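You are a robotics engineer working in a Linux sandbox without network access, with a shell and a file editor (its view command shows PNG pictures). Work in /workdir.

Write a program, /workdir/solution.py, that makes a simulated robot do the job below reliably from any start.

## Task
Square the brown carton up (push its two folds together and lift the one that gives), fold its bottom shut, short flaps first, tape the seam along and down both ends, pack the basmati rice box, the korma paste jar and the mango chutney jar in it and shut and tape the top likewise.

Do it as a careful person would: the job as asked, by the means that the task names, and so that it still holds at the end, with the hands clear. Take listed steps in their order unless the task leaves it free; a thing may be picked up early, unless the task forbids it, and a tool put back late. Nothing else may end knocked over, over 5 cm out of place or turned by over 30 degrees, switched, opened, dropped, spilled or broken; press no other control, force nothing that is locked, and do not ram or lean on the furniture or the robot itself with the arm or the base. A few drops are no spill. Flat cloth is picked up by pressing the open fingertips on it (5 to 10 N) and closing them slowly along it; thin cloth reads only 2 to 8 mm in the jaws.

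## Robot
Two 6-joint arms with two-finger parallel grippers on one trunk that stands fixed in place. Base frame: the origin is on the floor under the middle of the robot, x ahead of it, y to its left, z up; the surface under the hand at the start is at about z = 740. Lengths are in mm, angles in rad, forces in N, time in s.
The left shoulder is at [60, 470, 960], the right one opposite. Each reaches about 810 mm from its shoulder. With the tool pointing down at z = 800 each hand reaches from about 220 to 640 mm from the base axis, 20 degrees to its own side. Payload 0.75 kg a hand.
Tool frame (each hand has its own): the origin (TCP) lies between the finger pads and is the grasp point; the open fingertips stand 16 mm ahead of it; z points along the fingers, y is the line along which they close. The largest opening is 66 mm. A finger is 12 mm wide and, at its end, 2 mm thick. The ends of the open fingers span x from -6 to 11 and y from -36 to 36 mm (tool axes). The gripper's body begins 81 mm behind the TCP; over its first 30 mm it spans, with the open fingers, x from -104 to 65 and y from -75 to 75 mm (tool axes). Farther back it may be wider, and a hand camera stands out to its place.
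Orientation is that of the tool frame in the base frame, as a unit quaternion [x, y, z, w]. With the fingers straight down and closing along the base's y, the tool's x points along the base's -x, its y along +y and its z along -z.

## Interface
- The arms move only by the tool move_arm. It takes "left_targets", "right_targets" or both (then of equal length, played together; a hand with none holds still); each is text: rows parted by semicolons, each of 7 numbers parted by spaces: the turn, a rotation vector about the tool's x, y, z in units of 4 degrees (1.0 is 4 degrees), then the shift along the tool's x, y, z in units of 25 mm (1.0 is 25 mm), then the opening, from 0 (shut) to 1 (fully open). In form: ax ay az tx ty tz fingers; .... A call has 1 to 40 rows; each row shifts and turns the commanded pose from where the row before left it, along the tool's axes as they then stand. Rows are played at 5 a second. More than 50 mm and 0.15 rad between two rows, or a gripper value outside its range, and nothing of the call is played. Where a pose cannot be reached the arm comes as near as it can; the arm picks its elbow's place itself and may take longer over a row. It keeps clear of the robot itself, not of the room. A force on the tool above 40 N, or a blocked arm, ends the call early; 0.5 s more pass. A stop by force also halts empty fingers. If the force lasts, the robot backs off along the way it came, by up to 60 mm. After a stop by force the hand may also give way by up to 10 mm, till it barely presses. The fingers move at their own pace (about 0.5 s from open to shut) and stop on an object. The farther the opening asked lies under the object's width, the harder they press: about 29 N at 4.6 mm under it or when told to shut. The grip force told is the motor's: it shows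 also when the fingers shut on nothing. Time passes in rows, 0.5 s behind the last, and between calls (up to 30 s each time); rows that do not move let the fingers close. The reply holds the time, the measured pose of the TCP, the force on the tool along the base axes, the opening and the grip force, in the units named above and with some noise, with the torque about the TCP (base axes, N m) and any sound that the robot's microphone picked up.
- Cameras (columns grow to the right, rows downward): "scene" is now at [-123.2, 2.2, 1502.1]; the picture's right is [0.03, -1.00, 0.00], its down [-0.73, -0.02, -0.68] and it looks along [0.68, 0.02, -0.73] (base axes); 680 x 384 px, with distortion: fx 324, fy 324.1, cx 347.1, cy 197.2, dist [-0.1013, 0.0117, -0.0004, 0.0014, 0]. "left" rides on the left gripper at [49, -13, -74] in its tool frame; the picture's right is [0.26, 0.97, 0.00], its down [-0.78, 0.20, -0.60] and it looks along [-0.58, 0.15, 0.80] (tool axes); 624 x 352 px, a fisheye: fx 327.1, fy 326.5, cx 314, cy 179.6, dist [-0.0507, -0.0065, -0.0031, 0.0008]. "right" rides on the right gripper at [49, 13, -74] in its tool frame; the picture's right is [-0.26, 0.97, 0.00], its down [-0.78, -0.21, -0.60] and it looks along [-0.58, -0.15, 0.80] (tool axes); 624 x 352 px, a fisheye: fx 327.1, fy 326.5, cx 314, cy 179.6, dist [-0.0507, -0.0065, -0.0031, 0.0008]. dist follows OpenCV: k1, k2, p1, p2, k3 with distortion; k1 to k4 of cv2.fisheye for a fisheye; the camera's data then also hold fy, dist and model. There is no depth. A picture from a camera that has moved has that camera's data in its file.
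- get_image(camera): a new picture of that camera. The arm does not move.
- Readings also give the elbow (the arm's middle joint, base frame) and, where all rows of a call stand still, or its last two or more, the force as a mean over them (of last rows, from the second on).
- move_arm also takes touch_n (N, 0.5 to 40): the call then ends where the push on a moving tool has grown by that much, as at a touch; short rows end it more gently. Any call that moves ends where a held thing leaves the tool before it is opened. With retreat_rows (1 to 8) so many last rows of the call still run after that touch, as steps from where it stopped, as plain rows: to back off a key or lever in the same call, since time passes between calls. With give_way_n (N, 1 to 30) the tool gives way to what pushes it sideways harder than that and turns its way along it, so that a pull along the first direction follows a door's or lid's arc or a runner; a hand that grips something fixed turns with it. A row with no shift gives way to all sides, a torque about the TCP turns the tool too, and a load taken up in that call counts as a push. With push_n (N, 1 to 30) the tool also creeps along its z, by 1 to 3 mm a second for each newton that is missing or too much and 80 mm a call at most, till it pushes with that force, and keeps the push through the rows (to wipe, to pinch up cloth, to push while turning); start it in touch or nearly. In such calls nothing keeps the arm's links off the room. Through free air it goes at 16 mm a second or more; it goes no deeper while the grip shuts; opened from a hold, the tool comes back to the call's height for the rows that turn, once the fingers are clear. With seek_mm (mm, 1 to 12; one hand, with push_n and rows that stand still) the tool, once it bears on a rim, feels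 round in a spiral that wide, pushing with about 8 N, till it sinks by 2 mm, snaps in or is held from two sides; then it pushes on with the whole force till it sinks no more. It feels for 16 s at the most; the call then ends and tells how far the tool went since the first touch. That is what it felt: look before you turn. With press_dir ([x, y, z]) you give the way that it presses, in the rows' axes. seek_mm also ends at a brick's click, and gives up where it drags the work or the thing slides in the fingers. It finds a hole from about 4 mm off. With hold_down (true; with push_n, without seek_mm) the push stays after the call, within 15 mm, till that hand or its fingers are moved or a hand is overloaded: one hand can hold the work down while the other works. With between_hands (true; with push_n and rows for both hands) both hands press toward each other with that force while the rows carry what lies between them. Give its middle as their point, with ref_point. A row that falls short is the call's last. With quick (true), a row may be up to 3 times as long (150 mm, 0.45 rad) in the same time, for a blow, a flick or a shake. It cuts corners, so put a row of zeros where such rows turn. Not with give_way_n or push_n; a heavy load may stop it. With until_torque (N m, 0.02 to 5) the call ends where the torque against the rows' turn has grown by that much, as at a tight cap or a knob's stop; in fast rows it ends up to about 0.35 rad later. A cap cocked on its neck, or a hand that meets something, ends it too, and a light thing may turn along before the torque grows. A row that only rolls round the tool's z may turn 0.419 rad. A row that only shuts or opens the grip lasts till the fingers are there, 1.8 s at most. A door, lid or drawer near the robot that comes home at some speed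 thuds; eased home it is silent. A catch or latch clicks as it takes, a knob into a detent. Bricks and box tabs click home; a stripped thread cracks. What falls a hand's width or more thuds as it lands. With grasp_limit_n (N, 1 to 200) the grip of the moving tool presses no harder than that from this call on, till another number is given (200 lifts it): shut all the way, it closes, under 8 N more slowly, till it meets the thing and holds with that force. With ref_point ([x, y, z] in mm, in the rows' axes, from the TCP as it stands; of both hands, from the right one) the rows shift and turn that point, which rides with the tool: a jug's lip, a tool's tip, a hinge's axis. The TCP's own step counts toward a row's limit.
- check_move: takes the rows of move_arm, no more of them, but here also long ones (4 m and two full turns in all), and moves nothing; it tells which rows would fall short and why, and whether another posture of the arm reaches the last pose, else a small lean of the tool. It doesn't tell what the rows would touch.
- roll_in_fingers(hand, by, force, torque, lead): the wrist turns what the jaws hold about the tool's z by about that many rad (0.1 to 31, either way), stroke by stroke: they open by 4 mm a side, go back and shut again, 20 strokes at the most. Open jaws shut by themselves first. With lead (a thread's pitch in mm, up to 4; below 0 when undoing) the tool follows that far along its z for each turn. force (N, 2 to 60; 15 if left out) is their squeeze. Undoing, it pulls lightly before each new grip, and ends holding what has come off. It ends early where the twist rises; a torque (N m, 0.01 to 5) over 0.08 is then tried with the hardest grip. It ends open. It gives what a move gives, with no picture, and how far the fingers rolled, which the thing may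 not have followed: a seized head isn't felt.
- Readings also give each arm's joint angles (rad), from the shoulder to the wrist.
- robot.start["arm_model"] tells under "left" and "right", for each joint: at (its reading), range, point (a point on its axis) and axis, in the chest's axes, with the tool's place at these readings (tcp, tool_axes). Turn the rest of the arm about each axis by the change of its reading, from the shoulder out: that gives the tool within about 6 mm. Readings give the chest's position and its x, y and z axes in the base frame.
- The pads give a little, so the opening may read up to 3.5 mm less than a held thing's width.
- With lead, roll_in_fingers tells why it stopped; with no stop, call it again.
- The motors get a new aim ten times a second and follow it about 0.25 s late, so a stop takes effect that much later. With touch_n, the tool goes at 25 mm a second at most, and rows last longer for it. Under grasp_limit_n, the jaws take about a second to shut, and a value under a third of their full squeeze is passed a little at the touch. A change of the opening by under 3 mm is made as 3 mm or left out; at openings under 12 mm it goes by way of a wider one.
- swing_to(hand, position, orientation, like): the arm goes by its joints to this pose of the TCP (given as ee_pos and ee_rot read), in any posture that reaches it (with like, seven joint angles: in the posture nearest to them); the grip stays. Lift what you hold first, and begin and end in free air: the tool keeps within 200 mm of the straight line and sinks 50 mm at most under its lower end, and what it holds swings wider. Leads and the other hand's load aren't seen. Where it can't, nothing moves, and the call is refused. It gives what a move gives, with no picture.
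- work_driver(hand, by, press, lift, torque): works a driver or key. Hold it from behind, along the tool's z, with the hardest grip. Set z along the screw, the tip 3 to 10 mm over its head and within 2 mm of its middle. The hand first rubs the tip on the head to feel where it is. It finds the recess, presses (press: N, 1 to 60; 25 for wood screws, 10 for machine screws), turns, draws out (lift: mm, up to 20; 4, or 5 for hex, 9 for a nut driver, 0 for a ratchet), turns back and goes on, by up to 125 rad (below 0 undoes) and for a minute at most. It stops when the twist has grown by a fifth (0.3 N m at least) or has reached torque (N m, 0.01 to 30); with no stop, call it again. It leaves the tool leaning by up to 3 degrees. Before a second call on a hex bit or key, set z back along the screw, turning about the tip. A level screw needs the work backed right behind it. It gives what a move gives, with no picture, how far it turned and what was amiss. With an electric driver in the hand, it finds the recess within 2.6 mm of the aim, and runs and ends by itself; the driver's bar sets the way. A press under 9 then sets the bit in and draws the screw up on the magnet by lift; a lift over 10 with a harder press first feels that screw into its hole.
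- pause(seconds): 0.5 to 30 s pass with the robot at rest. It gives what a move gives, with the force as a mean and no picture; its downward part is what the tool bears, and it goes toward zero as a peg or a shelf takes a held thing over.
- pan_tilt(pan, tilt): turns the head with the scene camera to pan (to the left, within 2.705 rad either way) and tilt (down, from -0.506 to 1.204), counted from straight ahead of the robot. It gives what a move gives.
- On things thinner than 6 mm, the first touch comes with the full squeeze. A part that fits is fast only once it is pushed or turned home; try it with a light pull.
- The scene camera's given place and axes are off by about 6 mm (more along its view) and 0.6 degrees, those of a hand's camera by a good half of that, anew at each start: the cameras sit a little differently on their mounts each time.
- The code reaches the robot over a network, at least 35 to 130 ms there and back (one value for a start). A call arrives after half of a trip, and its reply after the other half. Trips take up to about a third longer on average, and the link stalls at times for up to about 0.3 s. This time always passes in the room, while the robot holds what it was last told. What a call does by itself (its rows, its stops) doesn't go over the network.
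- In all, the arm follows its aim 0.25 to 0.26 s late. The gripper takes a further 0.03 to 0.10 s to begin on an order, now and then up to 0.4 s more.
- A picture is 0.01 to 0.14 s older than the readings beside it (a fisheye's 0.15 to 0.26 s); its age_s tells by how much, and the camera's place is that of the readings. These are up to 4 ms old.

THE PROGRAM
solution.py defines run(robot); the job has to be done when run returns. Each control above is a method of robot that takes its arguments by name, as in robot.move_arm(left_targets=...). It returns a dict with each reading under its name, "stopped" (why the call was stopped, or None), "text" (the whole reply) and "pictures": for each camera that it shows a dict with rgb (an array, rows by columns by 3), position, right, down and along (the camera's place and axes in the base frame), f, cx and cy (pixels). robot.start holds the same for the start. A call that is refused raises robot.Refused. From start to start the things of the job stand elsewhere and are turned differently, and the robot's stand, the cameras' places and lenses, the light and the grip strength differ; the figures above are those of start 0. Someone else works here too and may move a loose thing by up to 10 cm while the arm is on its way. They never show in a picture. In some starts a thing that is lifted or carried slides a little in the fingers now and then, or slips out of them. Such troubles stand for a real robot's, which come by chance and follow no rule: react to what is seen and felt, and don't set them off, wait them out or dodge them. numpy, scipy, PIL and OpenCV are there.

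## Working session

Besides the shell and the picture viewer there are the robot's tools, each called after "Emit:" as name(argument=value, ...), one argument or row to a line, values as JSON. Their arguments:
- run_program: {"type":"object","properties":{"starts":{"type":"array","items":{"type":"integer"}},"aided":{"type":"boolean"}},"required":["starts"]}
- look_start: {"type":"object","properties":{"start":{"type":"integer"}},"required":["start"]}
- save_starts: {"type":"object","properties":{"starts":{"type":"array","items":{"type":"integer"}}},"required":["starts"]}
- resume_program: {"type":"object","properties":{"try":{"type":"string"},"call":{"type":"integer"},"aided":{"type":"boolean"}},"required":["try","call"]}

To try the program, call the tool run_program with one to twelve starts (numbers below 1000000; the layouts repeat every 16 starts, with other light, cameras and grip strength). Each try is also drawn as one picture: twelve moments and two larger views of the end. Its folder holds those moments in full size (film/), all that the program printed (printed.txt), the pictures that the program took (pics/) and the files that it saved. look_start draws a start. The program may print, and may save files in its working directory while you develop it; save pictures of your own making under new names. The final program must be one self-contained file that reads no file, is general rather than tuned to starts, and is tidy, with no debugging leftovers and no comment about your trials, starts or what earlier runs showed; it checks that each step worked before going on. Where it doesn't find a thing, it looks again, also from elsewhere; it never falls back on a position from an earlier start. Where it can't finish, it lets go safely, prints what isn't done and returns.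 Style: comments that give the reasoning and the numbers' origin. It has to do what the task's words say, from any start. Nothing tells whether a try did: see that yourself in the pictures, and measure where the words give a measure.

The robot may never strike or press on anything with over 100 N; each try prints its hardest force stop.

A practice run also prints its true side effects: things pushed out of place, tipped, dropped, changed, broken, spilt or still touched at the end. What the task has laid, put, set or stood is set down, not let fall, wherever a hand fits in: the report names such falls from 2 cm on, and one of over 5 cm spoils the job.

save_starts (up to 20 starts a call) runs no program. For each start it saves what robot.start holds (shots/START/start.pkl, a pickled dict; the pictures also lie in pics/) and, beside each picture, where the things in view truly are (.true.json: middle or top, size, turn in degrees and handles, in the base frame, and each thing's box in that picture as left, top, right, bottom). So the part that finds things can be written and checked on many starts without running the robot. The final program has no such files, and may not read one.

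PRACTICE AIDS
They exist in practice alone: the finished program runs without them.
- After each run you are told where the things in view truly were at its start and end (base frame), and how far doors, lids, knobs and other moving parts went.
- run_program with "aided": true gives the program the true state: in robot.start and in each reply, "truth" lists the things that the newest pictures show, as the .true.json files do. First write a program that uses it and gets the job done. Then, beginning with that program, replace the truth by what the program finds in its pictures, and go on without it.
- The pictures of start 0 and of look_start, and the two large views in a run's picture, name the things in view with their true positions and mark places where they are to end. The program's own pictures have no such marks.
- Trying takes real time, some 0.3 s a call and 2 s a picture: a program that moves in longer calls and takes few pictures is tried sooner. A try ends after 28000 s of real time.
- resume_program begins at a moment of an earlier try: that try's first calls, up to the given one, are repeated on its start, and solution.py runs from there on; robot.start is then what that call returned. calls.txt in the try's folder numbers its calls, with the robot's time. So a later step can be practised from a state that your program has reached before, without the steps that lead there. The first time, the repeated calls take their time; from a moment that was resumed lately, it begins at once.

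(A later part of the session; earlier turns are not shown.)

```bash
cd /workdir && wc -l src/*.py && sed -n 1,300p src/e_job.py
```

```text
   106 src/a_head.py
   286 src/b_arms.py
    52 src/c_model.py
    82 src/d1_camera.py
   109 src/d1_check.py
   275 src/d2_things.py
   173 src/d3_carton.py
   139 src/d4_eyes.py
  1072 src/e_job.py
  2294 total

# ------------------------------------------------------------------------------------------------
# The job
# ------------------------------------------------------------------------------------------------

# Where the carton is worked on. Only near this place and turn do both hands reach all its flaps
# and the tape gun both its end walls. The table's edge may be as far out as x = 300.
WORK = Frame((358, -50), 58)
LYING_AT = Frame((415, -85), 0)
STANDING_AT = Frame((352, -50), 0)
# What the carton and the left fingers sweep: while it lies, and while it is turned over.
SWEPT = ([LYING_AT.at(u, w, 0) for u in (-300, 135) for w in (-127, 127)] + [LYING_AT.at(240, 0, 0)]
         + [WORK.at(u, w, 0) for u in (-120, 120) for w in (-90, 170)])

MOST_TRIES = 8


def both(make):
    return {hand: make(hand, SIDE[hand]) for hand in HANDS}


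def on_flap(hand, frame, outward, half, hinge, angle, radius, lean, camera, gap=6, aside=0):
    """Fingertips gap mm outside a flap that stands at an angle, radius mm from its hinge."""
    tip = (frame.c + outward * (half - radius * sin(angle) + gap * cos(angle))
           + Z * (hinge + radius * cos(angle) + gap * sin(angle)) + aside)
    return fingers_at(hand, tip, outward, lean, camera)


def on_short_flap(hand, frame, stance, angle, radius, lean, push=0, camera=-135, **more):
    """Only turned by 45 degrees does the gripper fit between the long flaps."""
    outward = SIDE[hand] * frame.u
    pose = on_flap(hand, frame, outward, HALF_LONG, HINGE[stance] - SHORT_DROP, angle, radius, lean, camera, **more)
    return pose.shifted(overreach(hand, pose.p, -push * outward))


def on_long_flap(hand, frame, stance, angle, radius=60, gap=6, up=0):
    s = SIDE[hand]
    tip = frame.at(s * 18, s * (HALF_SHORT - radius * sin(angle) + gap * cos(angle)),
                   HINGE[stance] + radius * cos(angle) + gap * sin(angle) + up)
    return fingers_at(hand, tip, s * unit(WORK.u + 0.8 * WORK.w), 30, 180)


def pinching(frame, point, pitch, swung=0):
    """Jaws that close on a flap whose hinge runs along u, the fingers pitched down from w."""
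    fingers = frame.w * cos(pitch) - Z * sin(pitch)
    return Pose(point, tool_axes(fingers, np.cross(frame.u, fingers)) @ turn(Y, swung))


class Job:
    """Chooses each step from what the eyes see, so a step that has failed comes up again by itself."""

    def __init__(self, robot):
        self.arms = Arms(robot)
        self.eyes = Eyes(self.arms)
        self.carton = self.expected = Carton(LYING, Frame((420, -150), 0), 2, (0,) * 8)
        self.goods, self.parked, self.packed, self.taped = {}, {}, [], []
        self.handled, self.astray = None, {}       # the good that the left hand is at; where it lost others
        self.lying_at = LYING_AT
        self.good_rest = self.gun_rest = None      # where the thing in a hand goes back to
        self.gun_home, self.gun_moved = None, False
        self.roller = ROLLER
        self.tries = Counter()

    def expect(self, **changes):
        self.expected = self.expected._replace(**changes)

    def look(self, lost=False):
        self.carton = self.expected = self.eyes.carton(self.expected, self.carton, lost)
        return self.carton.frame

    def look_past_hands(self, **changes):
        self.carton = self.expected = self.eyes.carton_by_hands(self.carton._replace(**changes))
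        return self.carton.frame

    def calibrate(self):
        self.eyes.calibrate(self.carton)

    def confirm(self):
        """Just before the hands touch: nobody has moved the carton since their ways were planned."""
        if not self.eyes.carton_by_hands(self.carton, 110).frame.near(self.carton.frame, 14, 6):
            raise Setback("the carton has been moved")

    def to_do(self):
        jobs = [("tape the bottom", BOTTOM_UP in self.taped), *((f"pack the {name}", name in self.packed) for name in GOODS),
                ("tape the top", UPRIGHT in self.taped), ("put the tape gun back", not self.gun_moved)]
        return [job for job, done in jobs if not done]

    def next_step(self):
        carton = self.carton
        bottom, top = carton.flaps[:4], carton.flaps[4:]
        if not self.arms.offsets["left"].any() and self.tries["calibrate"] < 2:
            return self.calibrate
        if self.gun_moved and (self.tries["tidy_gun"] < 4 or UPRIGHT in self.taped):
            return self.tidy_gun
        if self.astray:
            return self.right_good
        if carton.stance == LYING:
            if carton.shear > 17:
                return self.stand_up
            self.goods = self.eyes.goods(GOODS, self.goods)
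            if any(map(self.in_the_way, GOODS)):
                return self.make_room
            # The right hand needs 395 mm between the front wall's middle and the tape gun.
            self.lying_at = Frame((LYING_AT.c[0], max(LYING_AT.c[1], self.eyes.gun().c[1] + 395)), 0)
            return self.open_up if carton.frame.near(self.lying_at, 22, 7) else self.fetch
        if BOTTOM_UP not in self.taped:
            jammed = max(bottom[2:]) < 25 and self.tries["fold_long_bottom"] >= self.tries["fold_short_bottom"]
            if min(bottom[:2]) < 55 or jammed:
                return self.fold_short_bottom
            return self.fold_long_bottom if min(bottom[2:]) < 25 else self.taping_step()
        if carton.stance != UPRIGHT:
            return self.tip_over if carton.stance == BOTTOM_UP else self.set_upright
        if not self.packed and max(top) > -14 and self.tries["splay"] < 2:
            return self.splay
        self.goods = self.eyes.goods([name for name in GOODS if name not in self.packed], self.goods)
        if self.goods:
            return self.make_room if any(map(self.in_the_way, self.goods)) else self.pack
        return self.fold_top if min(top[2:]) < 22 else self.taping_step()

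    def work(self):
        self.arms.call("pan_tilt", pan=-0.04, tilt=0.88)
        for hand in HANDS:
            self.arms.put_at(hand, HOME[hand])
        self.go_on(lost=True)

    def go_on(self, lost):
        while self.to_do():
            name = "look"
            try:
                self.look(lost)
                step = self.next_step()
                name, lost = step.__name__, False
                self.count(name)
                step()
            except Setback as setback:
                print(f"{name}: {setback}")
                self.count("setback")
                self.stand_back()
                lost = True

    def count(self, name):
        self.tries[name] += 1
        if self.tries[name] > MOST_TRIES * (2 if name == "setback" else 1):
            raise GiveUp(f"too many tries at {name.replace('_', ' ')}")

    def put_back(self):
        arms = self.arms
        if self.gun_rest and arms.holds("right"):
            # Drawn straight up, the gun pulls any tape that it has laid across its blade.
            arms.glide({"right": arms.raised("right", TABLE + 400)}, step=12)
            self.put_gun_back()
        if self.good_rest and arms.holds("left"):
            self.put(*self.good_rest, TABLE + 280)

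    def stand_back(self):
        """Puts back what the hands carry, at a second try if need be, lets go of the carton and takes the arms home."""
        arms = self.arms
        for _ in range(2):
            with suppress(Setback):
                self.put_back()
        if self.handled:
            self.astray[self.handled] = level(arms.measured("left").p)
        self.handled = self.good_rest = self.gun_rest = None
        for hand in HANDS:
            with suppress(Setback):
                if arms.holds(hand):
                    arms.let_go({hand: min(1, (arms.width(hand) + 18) / OPENING)})
            with suppress(Setback):
                arms.glide({hand: arms.raised(hand, TABLE + 300)}, step=14)
        for hand in HANDS:
            with suppress(Setback):
                arms.put_at(hand, HOME[hand])

    # --- goods ---------------------------------------------------------------------------------

    @staticmethod
    def grip_on(name, good):
        p = vec(good.p[0], good.p[1], TABLE + 57)
        if name == RICE:
            pose = either_way("left", Pose(p, tool_axes(-Z, heading(good.yaw + 90))), 0)
        else:
            pose = Pose(p, tool_axes(-Z, np.cross(Z, p - SHOULDER["left"])))
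        return pose

    def pick(self, name):
        """Takes a good from above; gives how the hand leans on it and how high above its foot the hand holds it."""
        arms, good = self.arms, self.goods[name]
        self.handled, plain = name, self.grip_on(name, good)
        # Leaned about its fingertips, the hand keeps both of them as far from the top's edges as before.
        grip = within_reach("left", plain, pivot=TIP * Z)
        arms.swing({"left": within_reach("left", grip.shifted(190 * Z)).gripping(1)})
        for _ in range(3):
            hover = grip.shifted(Z * (48 + abs(grip.axes[2, 1]) * OPENING / 2))
            arms.glide({"left": hover}, step=20, rest=1)
            arms.settle({"left": hover.p})
            # Hand and camera share whatever error the calibration has left, so it drops out.
            guess, good = good, self.eyes.good_under_hand(name, good)
            plain = plain.turned(Z, good.yaw - guess.yaw if name == RICE else 0).shifted(level(good.p - guess.p))
            grip = within_reach("left", plain.shifted(np.clip(good.p[2], -8, 8) * Z), pivot=TIP * Z)
            if norm(level(good.p - guess.p)) < 20:
                break
        miss = grip.p - arms.measured("left").p
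        arms.glide({"left": Pose(arms.aim["left"].p + level(miss), grip.axes)}, step=8)
        for share in (0.7, 0.3):
            arms.shift({"left": share * miss[2] * Z}, step=8, rest=1)
            # In free air the hand hangs below its aim.
            if arms.measured("left").p[2] > arms.aim["left"].p[2] + 6:
                raise Setback(f"a finger stands on the {name}")
        arms.settle({"left": grip.p}, weights=(1, 1, 1))
        arms.grip({"left": 0})
        if not 36 < arms.width("left") < 58:
            raise Setback(f"the {name} is not in the jaws")
        held = arms.measured("left").p
        self.good_rest = Pose(level(held) + TABLE * Z, grip.axes), held[2] - TABLE
        return plain.axes.T @ grip.axes, held[2] - TABLE

    def put(self, foot, height, over, aside=np.zeros(3)):
        """Carries the good at the height over, lowers it so far aside of its place, slides it there and sets it down."""
        arms = self.arms
        # On a nearly straight arm, the joints' friction in a brisk lift can read as over 40 N.
        arms.glide({"left": arms.raised("left", over)}, step=15 if stretch("left", arms.aim["left"]) < 540 else 5)
        arms.swing({"left": within_reach("left", foot.shifted(aside + Z * (over - foot.p[2])))}, step=25, spin=6)
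        if self.in_carton(foot.p):
            self.confirm()

        def above(step):
            return within_reach("left", foot.shifted(step + height * Z), limit=FULL_STRETCH - 8)

        hover = above(aside + 75 * Z)
        arms.glide({"left": hover}, step=12, rest=1)
        arms.settle({"left": hover.p})
        low = arms.aim["left"].p - hover.p + 30 * Z
        arms.glide({"left": [above(low + aside), above(low)]}, step=8, rest=1)
        arms.set_down({"left": foot.p[2] + height})
        if arms.measured("left").p[2] > foot.p[2] + height + 22:
            raise Setback(f"the {self.handled} bears on something before it is down")
        self.good_rest = None
        arms.let_go({"left": (arms.width("left") + 11) / OPENING})
        arms.glide({"left": arms.raised("left", over)}, step=12)
        self.handled = None

    def in_carton(self, point):
        return self.carton.stance == UPRIGHT and (abs(self.carton.frame.local(point)[:2]) < (HALF_LONG, HALF_SHORT)).all()

    def right_good(self):
        """A good that has slipped or was missed may lie on its side. It stays astray till it is no longer seen lying."""
        name = next(iter(self.astray))
        place = self.eyes.strayed_to(name, self.astray.pop(name))
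        if self.in_carton(place):
            return self.packed.append(name)
        self.handled, self.goods[name] = name, self.goods[name]._replace(p=place)
        room = self.eyes.room(name, self.goods)
        good = self.eyes.lying(name, place)
        if good:
            ways = [heading(good.yaw + spin) for spin in ((90, -90) if name == RICE else (180,))]
            ends = good.p + 85 * np.array(ways)
            beyond_reach = np.maximum(0, np.linalg.norm(ends - level(SHOULDER["left"]), axis=1) - 560)
            way = ways[np.argmax(np.minimum(room(ends), 70) - beyond_reach / 2)]
            self.tip_up(name, good.p + LYING_HALF * way, way)
            self.astray[name] = good.p
        self.arms.put_at("left", HOME["left"])
        self.handled = None

    def tip_up(self, name, edge, way):
        """Two fingertips, astride a jar, press 10 mm from the top's edge and draw it over the lower one.

        A jar follows them slowly round its arc. The light box slides away instead, unless the stroke is brisk.
        """
        arms, across = self.arms, np.cross(Z, way)
        top, lean, step, *stages = ((45, 10, 49, (8, -4), (54, -16), (80, -13)) if name == RICE else
                                    (49, 20, 5, (8, -4), (20, -10), (30, -20), (40, -27), (58, -16)))
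        # On a stroke toward the trunk, the wrist stays back so that the gripper clears the base plate.
        lean += min(0, way[0]) * np.interp(edge[0], (270, 390), (40, 0))
        plain = either_way("left", Pose(edge + (TABLE + top + TIP) * Z, tool_axes(-Z, across), 28 / OPENING), 0)

        def at(ahead, up):
            return within_reach("left", plain.turned(across, lean, TIP * Z).shifted(ahead * way + up * Z), pivot=TIP * Z)

        hover = at(-10, 26)
        arms.swing({"left": at(-10, 110)})
        arms.glide({"left": hover}, step=15, rest=1)
        arms.settle({"left": hover.p})
        lead = arms.aim["left"].p - hover.p
        arms.glide({"left": at(-10, -4).shifted(lead)}, step=5, rest=1)
        arms.glide({"left": [at(*stage).shifted(lead) for stage in stages]}, step=step, rest=1)
        arms.glide({"left": arms.raised("left", TABLE + 200)}, step=12)

    def off_the_work(self, points):
        """How far each point lies outside what the work sweeps, the flat carton's present place included."""
        corners = SWEPT + [self.carton.frame.at(u, w, 0) for u, w in ((135, -127), (235, 0), (135, 127))
                           if self.carton.stance == LYING]
        hull = cv2.convexHull(np.float32(corners)[:, :2].copy())
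        return np.array([-cv2.pointPolygonTest(hull, (p[0], p[1]), True) for p in points])

    def too_far(self, name):
        """Only with the hand leaned can the arm reach it, and so it couldn't be put into the carton."""
        return stretch("left", self.grip_on(name, self.goods[name])) > STRETCH

    def in_the_way(self, name):
        good = self.goods[name]
```

```bash
cd /workdir && cat src/b_arms.py
```

```text
# ------------------------------------------------------------------------------------------------
# The arms
# ------------------------------------------------------------------------------------------------

# Sizes from robot.start["arm_model"]. The upper arm is cranked by 60 mm over its 300 mm.
SHOULDER = {h: vec(60, 470 * SIDE[h], 960) for h in HANDS}
UPPER_ARM, FOREARM, WRIST_TO_TCP = 305.9, 300.0, 199.7
CRANK = np.degrees(np.arctan2(60, 300))
JOINT_LOW = vec(-172, -102, 4, -172, -103, -173)
JOINT_HIGH = vec(172, 69.5, 176, 172, 124, 173)
# From shoulder to wrist. A straighter arm magnifies its joints' friction till the robot stops it for force.
STRETCH, FULL_STRETCH = 575, 597
TIP = 16             # the fingertips stand this far ahead of the TCP
OPENING = 66
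DOWN = tool_axes(-Z, Y)


class Pose(namedtuple("Pose", "p axes grip", defaults=[None])):
    """The TCP's place, the tool's axes and the opening (0 to 1; None leaves it as it is)."""

    def shifted(self, step):
        return self._replace(p=self.p + step)

    def turned(self, axis, degrees, pivot=np.zeros(3)):
        """Turned about a point that is given in the tool's axes."""
        axes = turn(axis, degrees) @ self.axes
        return Pose(self.p + (self.axes - axes) @ pivot, axes, self.grip)

    def gripping(self, grip):
        return self._replace(grip=grip)


# Straight ahead of each shoulder the arms hide nothing of the work from the head's camera.
HOME = {h: Pose(vec(300, 470 * SIDE[h], 1060), DOWN) for h in HANDS}


def stretch(hand, pose):
    return norm(pose.p - WRIST_TO_TCP * pose.axes[:, 2] - SHOULDER[hand])


def joints_for(hand, pose, limit=FULL_STRETCH):
    """Waist, shoulder, elbow, roll, pitch and twist for a pose, with the elbow up; None if too far."""
    d = pose.p - WRIST_TO_TCP * pose.axes[:, 2] - SHOULDER[hand]
    length = norm(d)
    if length > limit:
        return None
    ahead = unit(level(d))
    side = np.cross(Z, ahead)
    rise = np.arctan2(d[2], d @ ahead) + np.arccos(
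        min(1, (UPPER_ARM ** 2 + length ** 2 - FOREARM ** 2) / (2 * UPPER_ARM * length)))
    fore = unit(d - UPPER_ARM * (ahead * np.cos(rise) + Z * np.sin(rise)))
    shoulder = 90 - np.degrees(rise) - CRANK
    elbow = 90 - np.degrees(np.arctan2(fore[2], fore @ ahead)) - shoulder
    _, y, z = pose.axes.T
    up = np.cross(fore, side)
    roll = np.arctan2(z @ side, -(z @ up))
    hinge = side * np.cos(roll) + up * np.sin(roll)
    pitch = np.arccos(np.clip(fore @ z, -1, 1))
    twist = np.arctan2(np.cross(hinge, y) @ z, hinge @ y)
    return vec(bearing(ahead), shoulder, elbow, *np.degrees([roll, pitch, twist]))


def pose_for(hand, joints):
    waist, shoulder, elbow, roll, pitch, twist = joints
    ahead, side = heading(waist), heading(waist + 90)
    upper = ahead * sin(shoulder + CRANK) + Z * cos(shoulder + CRANK)
    fore = ahead * sin(shoulder + elbow) + Z * cos(shoulder + elbow)
    up = np.cross(fore, side)
    z = fore * cos(pitch) + (side * sin(roll) - up * cos(roll)) * sin(pitch)
    hinge = side * cos(roll) + up * sin(roll)
    y = hinge * cos(twist) + np.cross(z, hinge) * sin(twist)
    return Pose(SHOULDER[hand] + UPPER_ARM * upper + FOREARM * fore + WRIST_TO_TCP * z, tool_axes(z, y))


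def bent(hand, pose, angles):
    """The pose that the arm takes when each of its joints turns by a further angle."""
    return pose_for(hand, joints_for(hand, pose, np.inf) + angles).gripping(pose.grip)


def within_reach(hand, pose, axis=None, limit=STRETCH, pivot=np.zeros(3)):
    """The pose, leaned (about the given axis, else toward the shoulder) till the arm reaches it."""
    if axis is None:
        axis = np.cross(pose.axes[:, 2], SHOULDER[hand] - pose.p)
    for degrees in range(60):
        leaned = min((pose.turned(axis, sign * degrees, pivot) for sign in (1, -1)),
                     key=lambda option: stretch(hand, option))
        if stretch(hand, leaned) <= limit and joints_for(hand, leaned)[1] <= 66:
            return leaned
    raise Setback(f"the {hand} hand cannot reach {pose.p.round()}")


def either_way(hand, pose, twist):
    """The jaws grip alike after half a turn: the way round that leaves the last joint nearer to twist."""
    def miss(option):
        return abs(joints_for(hand, within_reach(hand, option))[5] - twist)
    return min((pose, pose._replace(axes=pose.axes @ turn(Z, 180))), key=miss)


def fingers_at(hand, tip, outward, lean, camera, grip=0):
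    """Fingertips at a point, the wrist leaned outward, the hand's camera turned from there by so many degrees."""
    x = turn(Z, camera) @ outward
    axes = turn(np.cross(Z, outward), lean) @ tool_axes(-Z, np.cross(-Z, x))
    return within_reach(hand, Pose(tip - TIP * axes[:, 2], axes, grip))


def overreach(hand, point, force):
    """How far beyond a point the soft arm must aim to push on it with a force (N).

    The waist gives about 0.75 degrees per N m and shoulder and elbow a third of that; along the
    arm only the wrist gives.
    """
    out = level(point - SHOULDER[hand])
    lever = out @ out / 1000
    ahead = unit(out)
    side = np.cross(Z, ahead)
    return (side * (force @ side) * (0.013 * lever + 0.3) + ahead * (force @ ahead) * 0.3
            + Z * force[2] * (0.0045 * lever + 0.2))


class Arms:
    """Moves the arms by absolute poses. The robot takes steps from its last aim, so that is kept here.

    Each joint truly stands some degrees from its reading. All poses outside this class are true ones.
    """

    def __init__(self, robot):
        self.robot, self.reply = robot, robot.start
        self.offsets = {h: np.zeros(6) for h in HANDS}
        self.aim = {h: self.measured(h).gripping(min(1, self.width(h) / OPENING)) for h in HANDS}

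    def call(self, control, **arguments):
        try:
            reply = getattr(self.robot, control)(**arguments)
        except self.robot.Refused as refusal:
            raise Setback(f"{control} was refused: {refusal}") from None
        if "left_ee_pos" in reply:
            self.reply = reply
        return reply

    def reading(self, hand):
        return Pose(vec(*self.reply[hand + "_ee_pos"]), Rotation.from_quat(self.reply[hand + "_ee_rot"]).as_matrix())

    def measured(self, hand):
        return bent(hand, self.reading(hand), self.offsets[hand])

    def as_read(self, hand, pose):
        return bent(hand, pose, -self.offsets[hand])

    def width(self, hand):
        return self.reply[hand + "_width"]

    def holds(self, hand):
        return self.aim[hand].grip == 0 and self.width(hand) > 1.5

    def force(self, hand):
        return vec(*self.reply[hand + "_contact_force"])

    def heard(self, sound):
        return sound in (self.reply.get("heard") or "")

    def play(self, paths, **options):
        """Plays a pose a row for each hand. A call that ends early is a setback."""
        for hand, path in paths.items():
            joints = [joints_for(hand, pose) for pose in path]
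            if any(q is None or (q < JOINT_LOW).any() or (q > JOINT_HIGH).any() for q in joints):
                raise Setback(f"the {hand} arm cannot follow its way to {path[-1].p.round()}")
        for first in range(0, max(map(len, paths.values())), 40):
            rows = {}
            for hand, path in paths.items():
                lines = []
                for pose in path[first:first + 40]:
                    pose = pose.gripping(self.aim[hand].grip if pose.grip is None else pose.grip)
                    start, end = self.as_read(hand, self.aim[hand]), self.as_read(hand, pose)
                    spin = np.degrees(Rotation.from_matrix(start.axes.T @ end.axes).as_rotvec()) / 4
                    shift = start.axes.T @ (end.p - start.p) / 25
                    lines.append(" ".join(f"{n:.4f}" for n in (*spin, *shift, pose.grip)))
                    self.aim[hand] = pose
                rows[hand + "_targets"] = ";".join(lines)
            reply = self.call("move_arm", **rows, **options)
            if reply["stopped"] or "out of reach" in reply["text"] or "clear of" in reply["text"]:
                for hand in paths:
                    self.aim[hand] = self.measured(hand).gripping(self.aim[hand].grip)
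                why = reply["stopped"] or "an arm fell short of its way"
                raise Slip(why) if "left the tool" in why else Setback(why)

    def glide(self, ways, step=30, spin=6, rest=0, **options):
        """Straight lines through each hand's pose or poses, the hands abreast, at most step mm and spin degrees a row."""
        ways = {h: [way] if isinstance(way, Pose) else way for h, way in ways.items()}
        paths = {h: [self.aim[h]] for h in ways}
        for goals in zip(*ways.values()):
            legs = [(paths[h][-1], goal) for h, goal in zip(ways, goals)]
            count = int(np.ceil(max(max(norm(b.p - a.p) / step, angle_between(a.axes, b.axes) / spin, 1)
                                    for a, b in legs)))
            for hand, (a, b) in zip(ways, legs):
                swing = Rotation.from_matrix(a.axes.T @ b.axes).as_rotvec()
                paths[hand] += [Pose(a.p + (b.p - a.p) * t, a.axes @ Rotation.from_rotvec(swing * t).as_matrix(), b.grip)
                                for t in np.arange(1, count + 1) / count]
        self.play({h: path[1:] + path[-1:] * rest for h, path in paths.items()}, **options)

    def shift(self, steps, **options):
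        self.glide({h: self.aim[h].shifted(step) for h, step in steps.items()}, **options)

    def raised(self, hand, height):
        """The hand's aim, straight up to at least this height, leaned if the arm needs that."""
        return within_reach(hand, self.aim[hand].shifted(Z * max(0, height - self.aim[hand].p[2])))

    def grip(self, openings):
        """Four still rows let the fingers get there."""
        self.glide({h: self.aim[h].gripping(opening) for h, opening in openings.items()}, rest=3)

    def let_go(self, openings):
        """Takes the sideways strain out of the arms first, or they would spring off and take a light thing along."""
        self.glide({h: [self.aim[h].shifted(level(self.measured(h).p - self.aim[h].p)).gripping(grip)
                        for grip in (self.aim[h].grip, opening)] for h, opening in openings.items()}, rest=3)

    def swing(self, goals, step=42, spin=7.5):
        """Through free air by the joints, which takes a long turn of the tool the way round that the wrist allows."""
        ends = {h: (joints_for(h, self.aim[h]), joints_for(h, goal)) for h, goal in goals.items()}
        if any(q is None for pair in ends.values() for q in pair):
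            raise Setback("a pose is out of reach")
        count = 1
        while True:
            paths = {h: [pose_for(h, a + (b - a) * t).gripping(goals[h].grip) for t in np.linspace(0, 1, count + 1)]
                     for h, (a, b) in ends.items()}
            if all(norm(b.p - a.p) < step and angle_between(a.axes, b.axes) < spin
                   for path in paths.values() for a, b in zip(path, path[1:])):
                return self.play({h: path[1:] for h, path in paths.items()})
            count += 1 + count // 6

    def put_at(self, hand, pose):
        """The robot's own joint move. Its aim is absolute, so it also mends ours after stops and pushes."""
        goal, sign = self.as_read(hand, pose), -SIDE[hand]
        waist, shoulder, elbow, roll, pitch, twist = np.radians(joints_for(hand, goal, np.inf))
        self.call("swing_to", hand=hand, position=goal.p.tolist(),
                  orientation=Rotation.from_matrix(goal.axes).as_quat().tolist(),
                  like=[float(q) for q in (sign * waist, shoulder, 0, elbow, sign * roll, pitch, sign * twist)])
        self.aim[hand] = pose.gripping(self.aim[hand].grip)

    def settle(self, points, weights=(1, 1, 0), within=5):
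        """Weight and friction leave the tool off its aim: move the aim by the miss. Friction swallows less than 5 mm."""
        for _ in range(2):
            misses = {h: (point - self.measured(h).p) * weights for h, point in points.items()}
            misses = {h: miss for h, miss in misses.items() if norm(miss) > within}
            if not misses:
                return
            self.shift(misses, step=8, rest=1)

    def set_down(self, heights, doubt=4):
        """Lowers hands, which should come to bear within doubt mm of those heights, till they stop following their aim."""
        self.shift({h: Z * min(0, z + 9 - self.measured(h).p[2]) for h, z in heights.items()}, step=8, rest=1)
        sinking = list(heights)
        free = {h: self.force(h)[2] for h in heights}
        for _ in range(11):
            before = {h: self.measured(h).p[2] for h in sinking}
            self.shift({h: -4 * Z for h in sinking}, rest=1)
            borne = {h: self.force(h)[2] - max(free[h], 4) for h in sinking}
            # Well above the table, a hand that stands still is more likely held by its joints' friction.
            sinking = [h for h in sinking if (borne[h] < 14 if before[h] > heights[h] + doubt
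                                              else borne[h] < 5 and before[h] - self.measured(h).p[2] > 1.5)]
            if not sinking:
                return
        raise Setback(f"the {sinking[0]} hand does not come down where the table should be")

    @staticmethod
    def aside(hand, pose, height):
        """A pose over the work and nearer to the hand's shoulder, where the tool can turn clear of the other hand."""
        p = pose.p + 110 * unit(level(SHOULDER[hand] - pose.p))
        return within_reach(hand, pose._replace(p=vec(p[0], p[1], max(p[2], height))))

    def come(self, goals, height):
        """From home to poses over the work, whose highest part the fingertips clear at the given height."""
        self.swing({h: self.aside(h, goal, height) for h, goal in goals.items()})
        self.glide({h: [within_reach(h, goal.shifted(Z * max(0, height - goal.p[2]))), goal]
                    for h, goal in goals.items()}, step=25, rest=1)

    def leave(self, hands, height):
        """Straight up to the given height, aside and home."""
        ways = {}
        for hand in hands:
            over = self.raised(hand, height)
            ways[hand] = [over, self.aside(hand, over, height)]
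        self.glide(ways, step=20)
        for hand in hands:
            self.put_at(hand, HOME[hand])
```

```bash
cd /workdir && sed -n 600,790p src/e_job.py
```

```text
        arms, poses = self.arms, self.pinch_short_flaps()
        heights = {h: arms.measured(h).p[2] for h in HANDS}
        self.expect(frame=WORK, shear=85)
        halfway = Frame((STANDING_AT.c + WORK.c) / 2, WORK.psi / 2)
        ways = [poses(frame, shear, self.CLEAR) for frame, shear in
                ((self.carton.frame, self.carton.shear), (STANDING_AT, 90), (STANDING_AT, 146))]
        arms.glide({h: [way[h] for way in ways] for h in HANDS}, step=12, spin=4, rest=2)
        arms.glide(poses(halfway, 146 - halfway.psi, self.CLEAR), step=12, spin=4)
        self.steer(poses, heights)

    # --- flaps ---------------------------------------------------------------------------------

    # A fingertip's way round a short flap: the flap's angle, the radius, the hand's lean, the push in N.
    FOLD_IN = ((20, 64, 20, 3), (40, 62, 20, 4), (55, 60, 20, 3.5))
    FOLD_DOWN = ((75, 59, 20, 1), (95, 58, 20))
    CREASE = ((120, 55, 14), (145, 50, 6), (165, 46, 0, -1), (190, 46, 0, -2))
    BACK_OUT = ((150, 46, 4), (115, 50, 12), (65, 52, 15))

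    def let_crease_set(self):
        """Let go at once, a short flap would spring up to 83 degrees and jam the long ones; held, it sets 7 more."""
        self.arms.call("pause", seconds=30)

    def catch_up(self, frame):
        """A stiff crease holds the soft right arm back, and a fingertip that bears down on a steep flap jams."""
        arms = self.arms
        newton = overreach("right", arms.aim["right"].p, frame.u)
        goal = arms.aim["right"].p - self.FOLD_IN[-1][-1] * newton
        for _ in range(5):
            # This far behind its goal, the fingertip has the flap at 45 degrees.
            if frame.u @ (goal - arms.measured("right").p) < 14:
                return
            arms.shift({"right": 1.5 * newton}, rest=1)
        raise Setback("the right flap does not fold")

    def fold_short_bottom(self):
        """Let go, the squared carton springs back by some 10 degrees, and then its short flaps jam on the long ones.

        So the left hand presses it on the table, while the outer one of the right fingers pushes
        the right flap far enough in to keep it square.
        """
        begun = max(self.carton.flaps[:2]) > 50
        if begun:
            self.slide_home(25, 8)
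        else:
            self.square()
        arms, frame, high = self.arms, self.carton.frame, HINGE[BOTTOM_UP] + 120
        aside = frame.local(arms.aim["right"].p)[1]

        def way(hand, *stages, **more):
            return [on_short_flap(hand, frame, BOTTOM_UP, *stage, **more) for stage in stages]

        def by_outer_finger(*stages):
            poses = []
            for jaws, *stage in stages:
                pose, = way("right", stage, gap=3, aside=np.interp(stage[0], (40, 95), (aside, 0)) * frame.w)
                inward = pose.axes[:, 1] * np.sign(pose.axes[:, 1] @ frame.u)
                poses.append(pose.shifted(jaws / 2 * inward).gripping(jaws / OPENING))
            return poses

        if begun:
            arms.come({h: way(h, (0, 64, 20), gap=48)[0] for h in HANDS}, high)
            arms.glide({h: way(h, *self.FOLD_IN) for h in HANDS}, step=7)
            self.catch_up(frame)
            arms.glide({h: way(h, *self.FOLD_DOWN) for h in HANDS}, step=7, spin=4)
        else:
            arms.shift({"left": Z * (arms.measured("left").p[2] - 2 - arms.aim["left"].p[2])
                        + overreach("left", arms.aim["left"].p, -3 * frame.u),
                        "right": overreach("right", arms.aim["right"].p, 3 * frame.u)}, step=6, rest=1)
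            self.expect(shear=85, flaps=(20, 36, 0, 0, 0, 0, 0, 0))
            # The jaws turn late, or the flap's edge would wedge itself against the inner finger.
            arms.glide({"right": by_outer_finger((14, 8, 56, 2, 3, -90), (32, 20, 58, 8, 4.5, -90),
                                                 (50, 40, 58, 15, 4.5, -95), (50, 55, 57, 20, 3.5, -105))},
                       step=7, spin=4, rest=1)
            self.catch_up(frame)
            # From under a steeper flap, the flap's spring would squeeze the light carton out once it is let go.
            arms.glide({"right": by_outer_finger((48, 72, 57, 20, 2, -118))}, step=7, spin=4, rest=1)
            arms.let_go({"left": 0.6, "right": 48 / OPENING})
            arms.glide({"left": arms.raised("left", high)}, step=14)
            arms.come({"left": way("left", (0, 64, 20), gap=48)[0]}, high)
            arms.glide({"left": way("left", *self.FOLD_IN)}, step=7, rest=1)
            arms.glide({"left": way("left", *self.FOLD_DOWN, (100, 57, 20)),
                        "right": by_outer_finger((44, 82, 57, 20, 1, -125), (30, 95, 57, 20), (0, 100, 57, 20))},
                       step=7, spin=4, rest=2)
        self.expect(shear=90, flaps=(86, 86, 0, 0, 0, 0, 0, 0))
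        arms.glide({h: way(h, *self.CREASE) for h in HANDS}, step=7, spin=4)
        self.let_crease_set()
        arms.glide({h: way(h, *self.BACK_OUT) for h in HANDS}, step=8, spin=4)
        arms.leave(HANDS, high)

    def fold_long_bottom(self):
        """Both at once, so that the light carton stays; a flap that is folded already is pressed down first to hold it."""
        self.slide_home(25, 8)
        arms, frame = self.arms, self.carton.frame
        begun = [hand for hand, angle in zip(("right", "left"), self.carton.flaps[2:4]) if angle >= 25]
        arms.come(both(lambda h, s: on_long_flap(h, frame, BOTTOM_UP, 0, gap=30)), HINGE[BOTTOM_UP] + 115)
        self.confirm()
        self.expect(flaps=(90, 90, 48, 48, 0, 0, 0, 0))
        for hands, last in ((begun, 112), ([hand for hand in HANDS if hand not in begun], 100)):
            if hands:
                arms.glide({h: [on_long_flap(h, frame, BOTTOM_UP, a) for a in (0, 20, 40, 60, 75, 90, last)] for h in hands},
                           step=7, rest=5)
        arms.glide(both(lambda h, s: on_long_flap(h, frame, BOTTOM_UP, 50, up=30)), step=10)
        arms.leave(HANDS, HINGE[BOTTOM_UP] + 105)

    def splay(self):
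        """Bends the top flaps outward, short ones first, so that the gripper can reach down between them."""
        self.slide_home()
        arms = self.arms
        for pair, half, drop, most, lean, camera, flaps in (
                ("u", HALF_LONG, SHORT_DROP, 78, 14, -135, (-35, -35, *self.carton.flaps[6:])),
                ("w", HALF_SHORT, 0, 90, 18, 135, (-35, -35, -40, -40))):
            frame = self.look() if pair == "w" else self.carton.frame

            def way(*stages):
                return both(lambda h, s: [on_flap(h, frame, s * getattr(frame, pair), half, HINGE[UPRIGHT] - drop,
                                                  -angle, 54, lean, camera, gap=-gap) for angle, gap in stages])

            arms.come({h: poses[0] for h, poses in way((0, 30)).items()}, HINGE[UPRIGHT] + 120)
            self.expect(flaps=(90, 90, 90, 90, *flaps))
            arms.glide(way(*[(angle, 5) for angle in np.linspace(15, most, 5)]), step=7, rest=3)
            arms.glide(way((most - 25, 12), (40, 12), (15, 12)), step=10)
            arms.leave(HANDS, HINGE[UPRIGHT] + 120)

    def fold_top(self):
        arms, frame = self.arms, self.carton.frame
        high = HINGE[UPRIGHT] + 120

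        def short(hand, *stages, **more):
            aside = 22 * frame.w if hand == "left" else 0
            return [on_short_flap(hand, frame, UPRIGHT, *stage, aside=aside, **more) for stage in stages]

        arms.come({h: short(h, (-60, 83, 20), gap=0)[0] for h in HANDS}, high)
        self.confirm()
        self.expect(flaps=(90, 90, 90, 90, 90, 90, 50, 50))
        arms.glide({h: short(h, (-25, 64, 20), (-5, 64, 20), *self.FOLD_IN) for h in HANDS}, step=7, spin=4)
        self.catch_up(frame)
        arms.glide({h: short(h, *self.FOLD_DOWN) for h in HANDS}, step=7, spin=4)
        arms.glide({"left": short("left", *[(112, 52, 12)] * 4), "right": short("right", *self.CREASE)},
                   step=7, spin=4)
        self.let_crease_set()
        arms.glide({"right": short("right", *self.BACK_OUT)}, step=8, spin=4)
        for hand in ("right", "left"):
            arms.leave([hand], high)
            arms.come({hand: on_long_flap(hand, frame, UPRIGHT, -62, 86, gap=0)}, high)
            arms.glide({hand: [on_long_flap(hand, frame, UPRIGHT, a) for a in (-22, -5, 20, 45, 70, 90, 102)]},
                       step=7, rest=3)
        arms.glide(both(lambda h, s: on_long_flap(h, frame, UPRIGHT, 50, up=30)), step=10)
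        arms.leave(HANDS, high)

    # --- tape ----------------------------------------------------------------------------------

    @staticmethod
    def slant_of(gun):
        """How far left of the arm's line the gun points. Under 5 degrees, the forearm can't roll as a leaned grip needs."""
        return wrap(gun.psi - bearing(gun.at(HANDLE_U, -50, 0) - SHOULDER["right"]))

    def take_gun(self, gun, leaned=True):
        """Takes the handle next to the roll, or a flipped gun's near its end, and lifts it."""
        arms = self.arms
        axes = LEANED if leaned else DOWN
        along, height = (HANDLE_END, 11) if gun.flipped else (-50, 17.5)
        slant = self.slant_of(gun)
        home = self.gun_home = self.gun_home or Gun(gun.c, gun.psi + np.clip(slant, 14, 55) - slant)
        self.gun_moved = True

        def grip_on(gun, up=0, back=0):
            pose = Pose(gun.at(HANDLE_U, along - back, TABLE + height - TIP * axes[2, 2] + up), turn(Z, gun.psi) @ axes, 0.9)
            return within_reach("right", pose, limit=FULL_STRETCH - 10, pivot=TIP * Z)

        arms.swing({"right": grip_on(gun, 200)})
        arms.glide({"right": grip_on(gun, 60, 0 if leaned or gun.flipped else 35)}, step=20, rest=1)
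        back = grip_on(home).p - grip_on(gun).p, turn(Z, home.psi - gun.psi)
        gun = self.eyes.gun_under_hand(gun)
        # One fingertip ends only 13 mm from the roll, so the hand comes down farther back.
        hover, grip = grip_on(gun, 45, 16), grip_on(gun)
        arms.glide({"right": hover}, step=8, rest=1)
        arms.settle({"right": hover.p})
        lead = arms.aim["right"].p - hover.p
        arms.glide({"right": [grip_on(gun, 0, 16).shifted(lead), grip.shifted(lead)]}, step=10, rest=1)
        arms.grip({"right": 0})
        if not 17 < arms.width("right") < 27:
            raise Setback("the tape gun's handle is not in the jaws")
        self.gun_rest = Pose(arms.measured("right").p + back[0], back[1] @ grip.axes)
        self.roller = ROLLER
        arms.glide({"right": arms.raised("right", grip.p[2] + 200)}, step=12)

    def put_gun_back(self):
        arms, rest = self.arms, self.gun_rest
        arms.swing({"right": rest.shifted(200 * Z)}, step=25, spin=6)
        arms.glide({"right": rest.shifted(30 * Z)}, step=12, rest=1)
        arms.settle({"right": rest.p})
```

```bash
cd /workdir && sed -n 985,1072p src/e_job.py; cat src/d4_eyes.py
```

```text
    def taping_step(self):
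        """The strip is good if it covers the seam and runs 36 mm, a third of the wall, or more down both ends."""
        seam, *ends = self.eyes.tape_on(self.carton)
        return self.note_tape if seam > 0.95 and min(ends) >= 36 else self.tape

    # --- turning over --------------------------------------------------------------------------

    def take_by_the_ends(self, w, z):
        """Squeezes the end walls between two fingertips, 17 mm of overreach giving about 10 N.

        Gives a function that moves the fingertips through stages of frame, w, z and gap from the walls.
        """
        arms, frame = self.arms, self.carton.frame

        def poses(frame, w, z, gap=-17):
            return both(lambda h, s: fingers_at(h, frame.at(s * (HALF_LONG + CARD + gap), w, z),
                                                frame.u if s > 0 else -unit(frame.u + 0.5 * frame.w),
                                                35, -90 if s > 0 else 180))

        hover = poses(frame, w, z, 22)
        arms.come(hover, HINGE[self.carton.stance] + 100)
        arms.settle({h: pose.p for h, pose in hover.items()}, weights=(1, 1, 1), within=7)
        self.confirm()
        offset = {h: arms.aim[h].p - hover[h].p for h in HANDS}

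        def through(*stages, **options):
            ways = [poses(*stage) for stage in stages]
            arms.glide({h: [way[h].shifted(offset[h]) for way in ways] for h in HANDS}, **options)

        through((frame, w, z), step=5, rest=2)
        return through

    def slide_home(self, mm=14, degrees=4):
        """Slides the carton back to its place when the work has pushed it so far off."""
        for _ in range(3):
            frame = self.carton.frame
            if frame.near(WORK, mm, degrees):
                return
            z = HINGE[self.carton.stance] - 22
            through = self.take_by_the_ends(0, z)
            self.expect(frame=WORK)
            through((WORK, 4, z), step=6, spin=2, rest=1)
            through((WORK, 4, z, 25), step=7)
            self.arms.leave(HANDS, HINGE[self.carton.stance] + 100)
            self.look()

    def tip_over(self):
        frame, w, z = self.carton.frame, -60, TABLE + 113
        through = self.take_by_the_ends(w, z)
        self.expect(stance=ON_SIDE, frame=Frame(WORK.at(0, 35, 0), WORK.psi))
        through(*[(frame, w + dw, z + dz) for dw, dz in ((2, 15), (7, 30), (20, 50), (45, 72), (75, 85))], step=5, rest=2)
        through((WORK, 10, TABLE + 105 - w), (WORK, 10, TABLE + 78 - w), step=7, spin=2, rest=1)
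        through((WORK, 10, TABLE + 80 - w, 25), step=8)
        self.arms.leave(HANDS, TABLE + 230)

    def set_upright(self):
        arms, frame = self.arms, self.carton.frame

        def pose(frame, w, z, pitch):
            p, axes, _ = pinching(frame, frame.at(0, w, z), pitch, -22)
            return within_reach("right", Pose(p, axes @ turn(Z, 180)), axes[:, 1])

        before = pose(frame, -HALF_WALL - 105, 912, 40).gripping(1)
        arms.swing({"right": pose(frame, -HALF_WALL - 110, 1000, 45).gripping(1)})
        arms.glide({"right": before}, step=20, rest=1)
        arms.settle({"right": before.p}, weights=(1, 1, 1))
        self.confirm()
        self.expect(stance=UPRIGHT, frame=WORK)
        arms.shift({"right": 48 * frame.w - 12 * Z}, step=10, rest=1)
        arms.grip({"right": 0})
        if arms.width("right") < 1.5:
            raise Setback("the top flap is not in the jaws")
        arms.glide({"right": [pose(frame, -HALF_WALL - 50, 950, 58), pose(frame, -HALF_WALL - 15, 1005, 80),
                              pose(WORK, -36, 1015, 88)]}, step=10, spin=4, rest=2)
        arms.glide({"right": [pose(WORK, w, z, pitch) for w, z, pitch in
                              ((-26, 980, 88), (23, 960, 86), (60, 930, 82), (77, 903, 77))]}, step=8, rest=1)
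        arms.let_go({"right": 0.6})
        arms.leave(["right"], TABLE + 220)


def run(robot):
    job = Job(robot)
    try:
        job.work()
    except Exception as reason:     # whatever it is, the hands must not be left holding anything
        job.stand_back()
        print(f"Stopped: {reason}. Not done: {', '.join(job.to_do())}.")


class Eyes:
    """Takes the pictures and finds the things of the job in them."""

    def __init__(self, arms):
        self.arms, self.mounts = arms, {camera: np.zeros(6) for camera in CAMERAS}
        self.goods_view = None

    def shot(self, camera, scale=1):
        view = View(self.arms.call("get_image", camera=camera)["pictures"][camera], scale)
        return Shot(camera, view, self.arms.reading(camera) if camera in HANDS else None)

    def view(self, camera="scene", scale=1):
        shot = self.shot(camera, scale)
        shot.view.eye, shot.view.axes = true_camera(shot, self.arms.offsets, self.mounts)
        return shot.view

    def calibrate(self, carton):
        """Hands and cameras are up to 20 mm and 6 degrees from where they are read; looks at the table take that out."""
        arms, shots = self.arms, [self.shot("scene")]
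        # One hand comes in over the middle as the other goes out.
        for left, right in zip(LOOKS, LOOKS[::-1]):
            arms.swing({"left": pose_for("left", left).gripping(1), "right": pose_for("right", right * MIRROR).gripping(1)})
            arms.call("pause", seconds=0.5)
            shots += [self.shot(hand) for hand in HANDS]
        arms.offsets, self.mounts = calibration(shots, surface_with(carton.frame))
        for hand in HANDS:
            arms.put_at(hand, HOME[hand])

    def find(self, what, hand, detect, least, view=None):
        """Tries the head's camera, then the hand's own from four places, its picture shrunk to the head's scale."""
        score, found = detect(view or self.view())
        if score >= least:
            return found
        for x, y in ((300, 470), (420, 330), (300, 240), (360, 60)):
            self.arms.swing({hand: within_reach(hand, Pose(vec(x, y * SIDE[hand], 1060), DOWN, 1))})
            score, found = detect(self.view(hand, 0.5))
            if score >= least:
                self.arms.put_at(hand, HOME[hand])
                return found
        raise Setback(f"the {what} is nowhere to be seen")

    def carton(self, expected, before, lost):
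        """The carton after a step, which may have left it as before; with lost, it may be anywhere near."""
        ranges = {k: (int(min(pair)) - 16, min(int(max(pair)) + 16, 108 if k % 4 < 2 else 92))
                  for k, pair in enumerate(zip(expected.flaps, before.flaps)) if np.ptp(pair) > 15}

        def detect(view):
            edges, reach = Edges(view), (170, 44) if lost else (110, 16)
            score, carton = located(edges, expected, *reach)
            if before is not expected:
                other_score, other = located(edges, before, *reach)
                if other_score > 1.1 * score:
                    score, carton = other_score, other
            if carton.stance == BOTTOM_UP and max(expected.flaps[2:]) < 25 and (lost or ranges):
                return score, fit_short_flaps(edges, carton)
            if expected.flaps == SHUT.get(carton.stance) and tape_along(view, carton) > 0.9:
                return score, carton._replace(flaps=expected.flaps)
            if lost and ranges:
                carton = located(edges, fit_flaps(edges, carton, ranges), 0, 0)[1]
            return score, fit_flaps(edges, carton, ranges)

        # The score is in mm of edge, each worth about 0.3: even the shut carton has more than 350.
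        return self.find("carton", "right", detect, 270)

    def carton_by_hands(self, guess, mm=0):
        """The carton while the hands hide part of it."""
        return located(Edges(self.view()), guess, mm, 12)[1]

    def carton_under_hand(self, hand, carton):
        """The carton's frame as that hand's own camera sees it, which is the right one to aim that hand by.

        From over the seam it sees mostly lengthwise edges, so only the offset across them is sure.
        """
        frame = carton.frame
        return Frame(frame.at(0, offset_in(self.view(hand, 0.3), carton) @ frame.w, 0), frame.psi)

    def goods(self, names, last):
        view = self.goods_view = self.view()
        return {name: self.find(name, "left", rice_in if name == RICE else lambda v: jar_in(v, name, last.get(name)), 0.5, view)
                for name in names}

    def good_under_hand(self, name, good):
        score, seen = top_in(self.view("left"), name, good)
        if score < (0.55 if name == RICE else 0.8):
            raise Setback(f"the {name} is not under the hand")
        return seen

    def strayed_to(self, name, guess):
        seen = newly_in(self.view(), self.goods_view, name)
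        return guess if seen is None else seen

    def lying(self, name, near):
        """The good if it lies on its side, else None. From anywhere but right above, a standing box looks as wide."""
        focus = vec(-63, 17, 131)    # in the tool's axes: what the camera sees between the open fingertips
        for _ in range(2):
            # At this lean the camera looks down, and the gripper's long side keeps off the trunk and the wall.
            jaws = unit(level(SHOULDER["left"] - near)) * (1 if near[0] < 420 else -1)
            axes = turn(jaws, 26) @ tool_axes(-Z, jaws)
            pose = Pose(near + (TABLE + JAR_RADIUS) * Z - axes @ focus, axes, 1)
            self.arms.swing({"left": within_reach("left", pose, pivot=focus)})
            self.arms.call("pause", seconds=0.5)
            score, good = lying_in(self.view("left", 0.5), name, near)
            near = good.p
        # Far out, the camera looks at a slant and sees a standing jar's side, but then its lid fits better.
        standing = 0 if name == RICE else top_in(self.view("left"), name, good)[0]
        return good if score > max(0.8, standing) else None

    def room(self, name, goods):
        return room_in(self.view(), name, goods)

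    def gun(self):
        return self.find("tape gun", "right", gun_in, 0.5)

    def gun_under_hand(self, gun):
        score, seen = handle_in(self.view("right"), gun)
        if score < 0.7:
            raise Setback("the tape gun is not under the hand")
        return seen

    def roller(self, guess, along):
        """The roller in the right tool's axes."""
        view, hand = self.view(), self.arms.measured("right")
        lying = hand.axes @ turn(Y, -GUN_LEAN)
        score, seen = roller_in(view, lying[:, (1, 0, 2)] * (-1, 1, -1), hand.p + hand.axes @ guess, along)
        return hand.axes.T @ (seen - hand.p) if score > 0.3 else guess

    def tape_on(self, carton):
        """The share of the seam under tape, and its lengths down both ends; the right hand looks behind the carton."""
        view = self.view()
        if tape_along(view, carton) < 0.5:
            return 0, 0, 0
        pose = Pose(carton.frame.at(-205, -15, HINGE[carton.stance] + 60), turn(Z, carton.frame.psi + 90) @ DOWN, 1)
        self.arms.swing({"right": within_reach("right", pose)})
        behind = self.view("right", 0.3)
        behind.eye -= offset_in(behind, carton._replace(flaps=SHUT[carton.stance]))
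        self.arms.put_at("right", HOME["right"])
        return tape_along(view, carton), tape_down(view, carton, 1), tape_down(behind, carton, -1)
```

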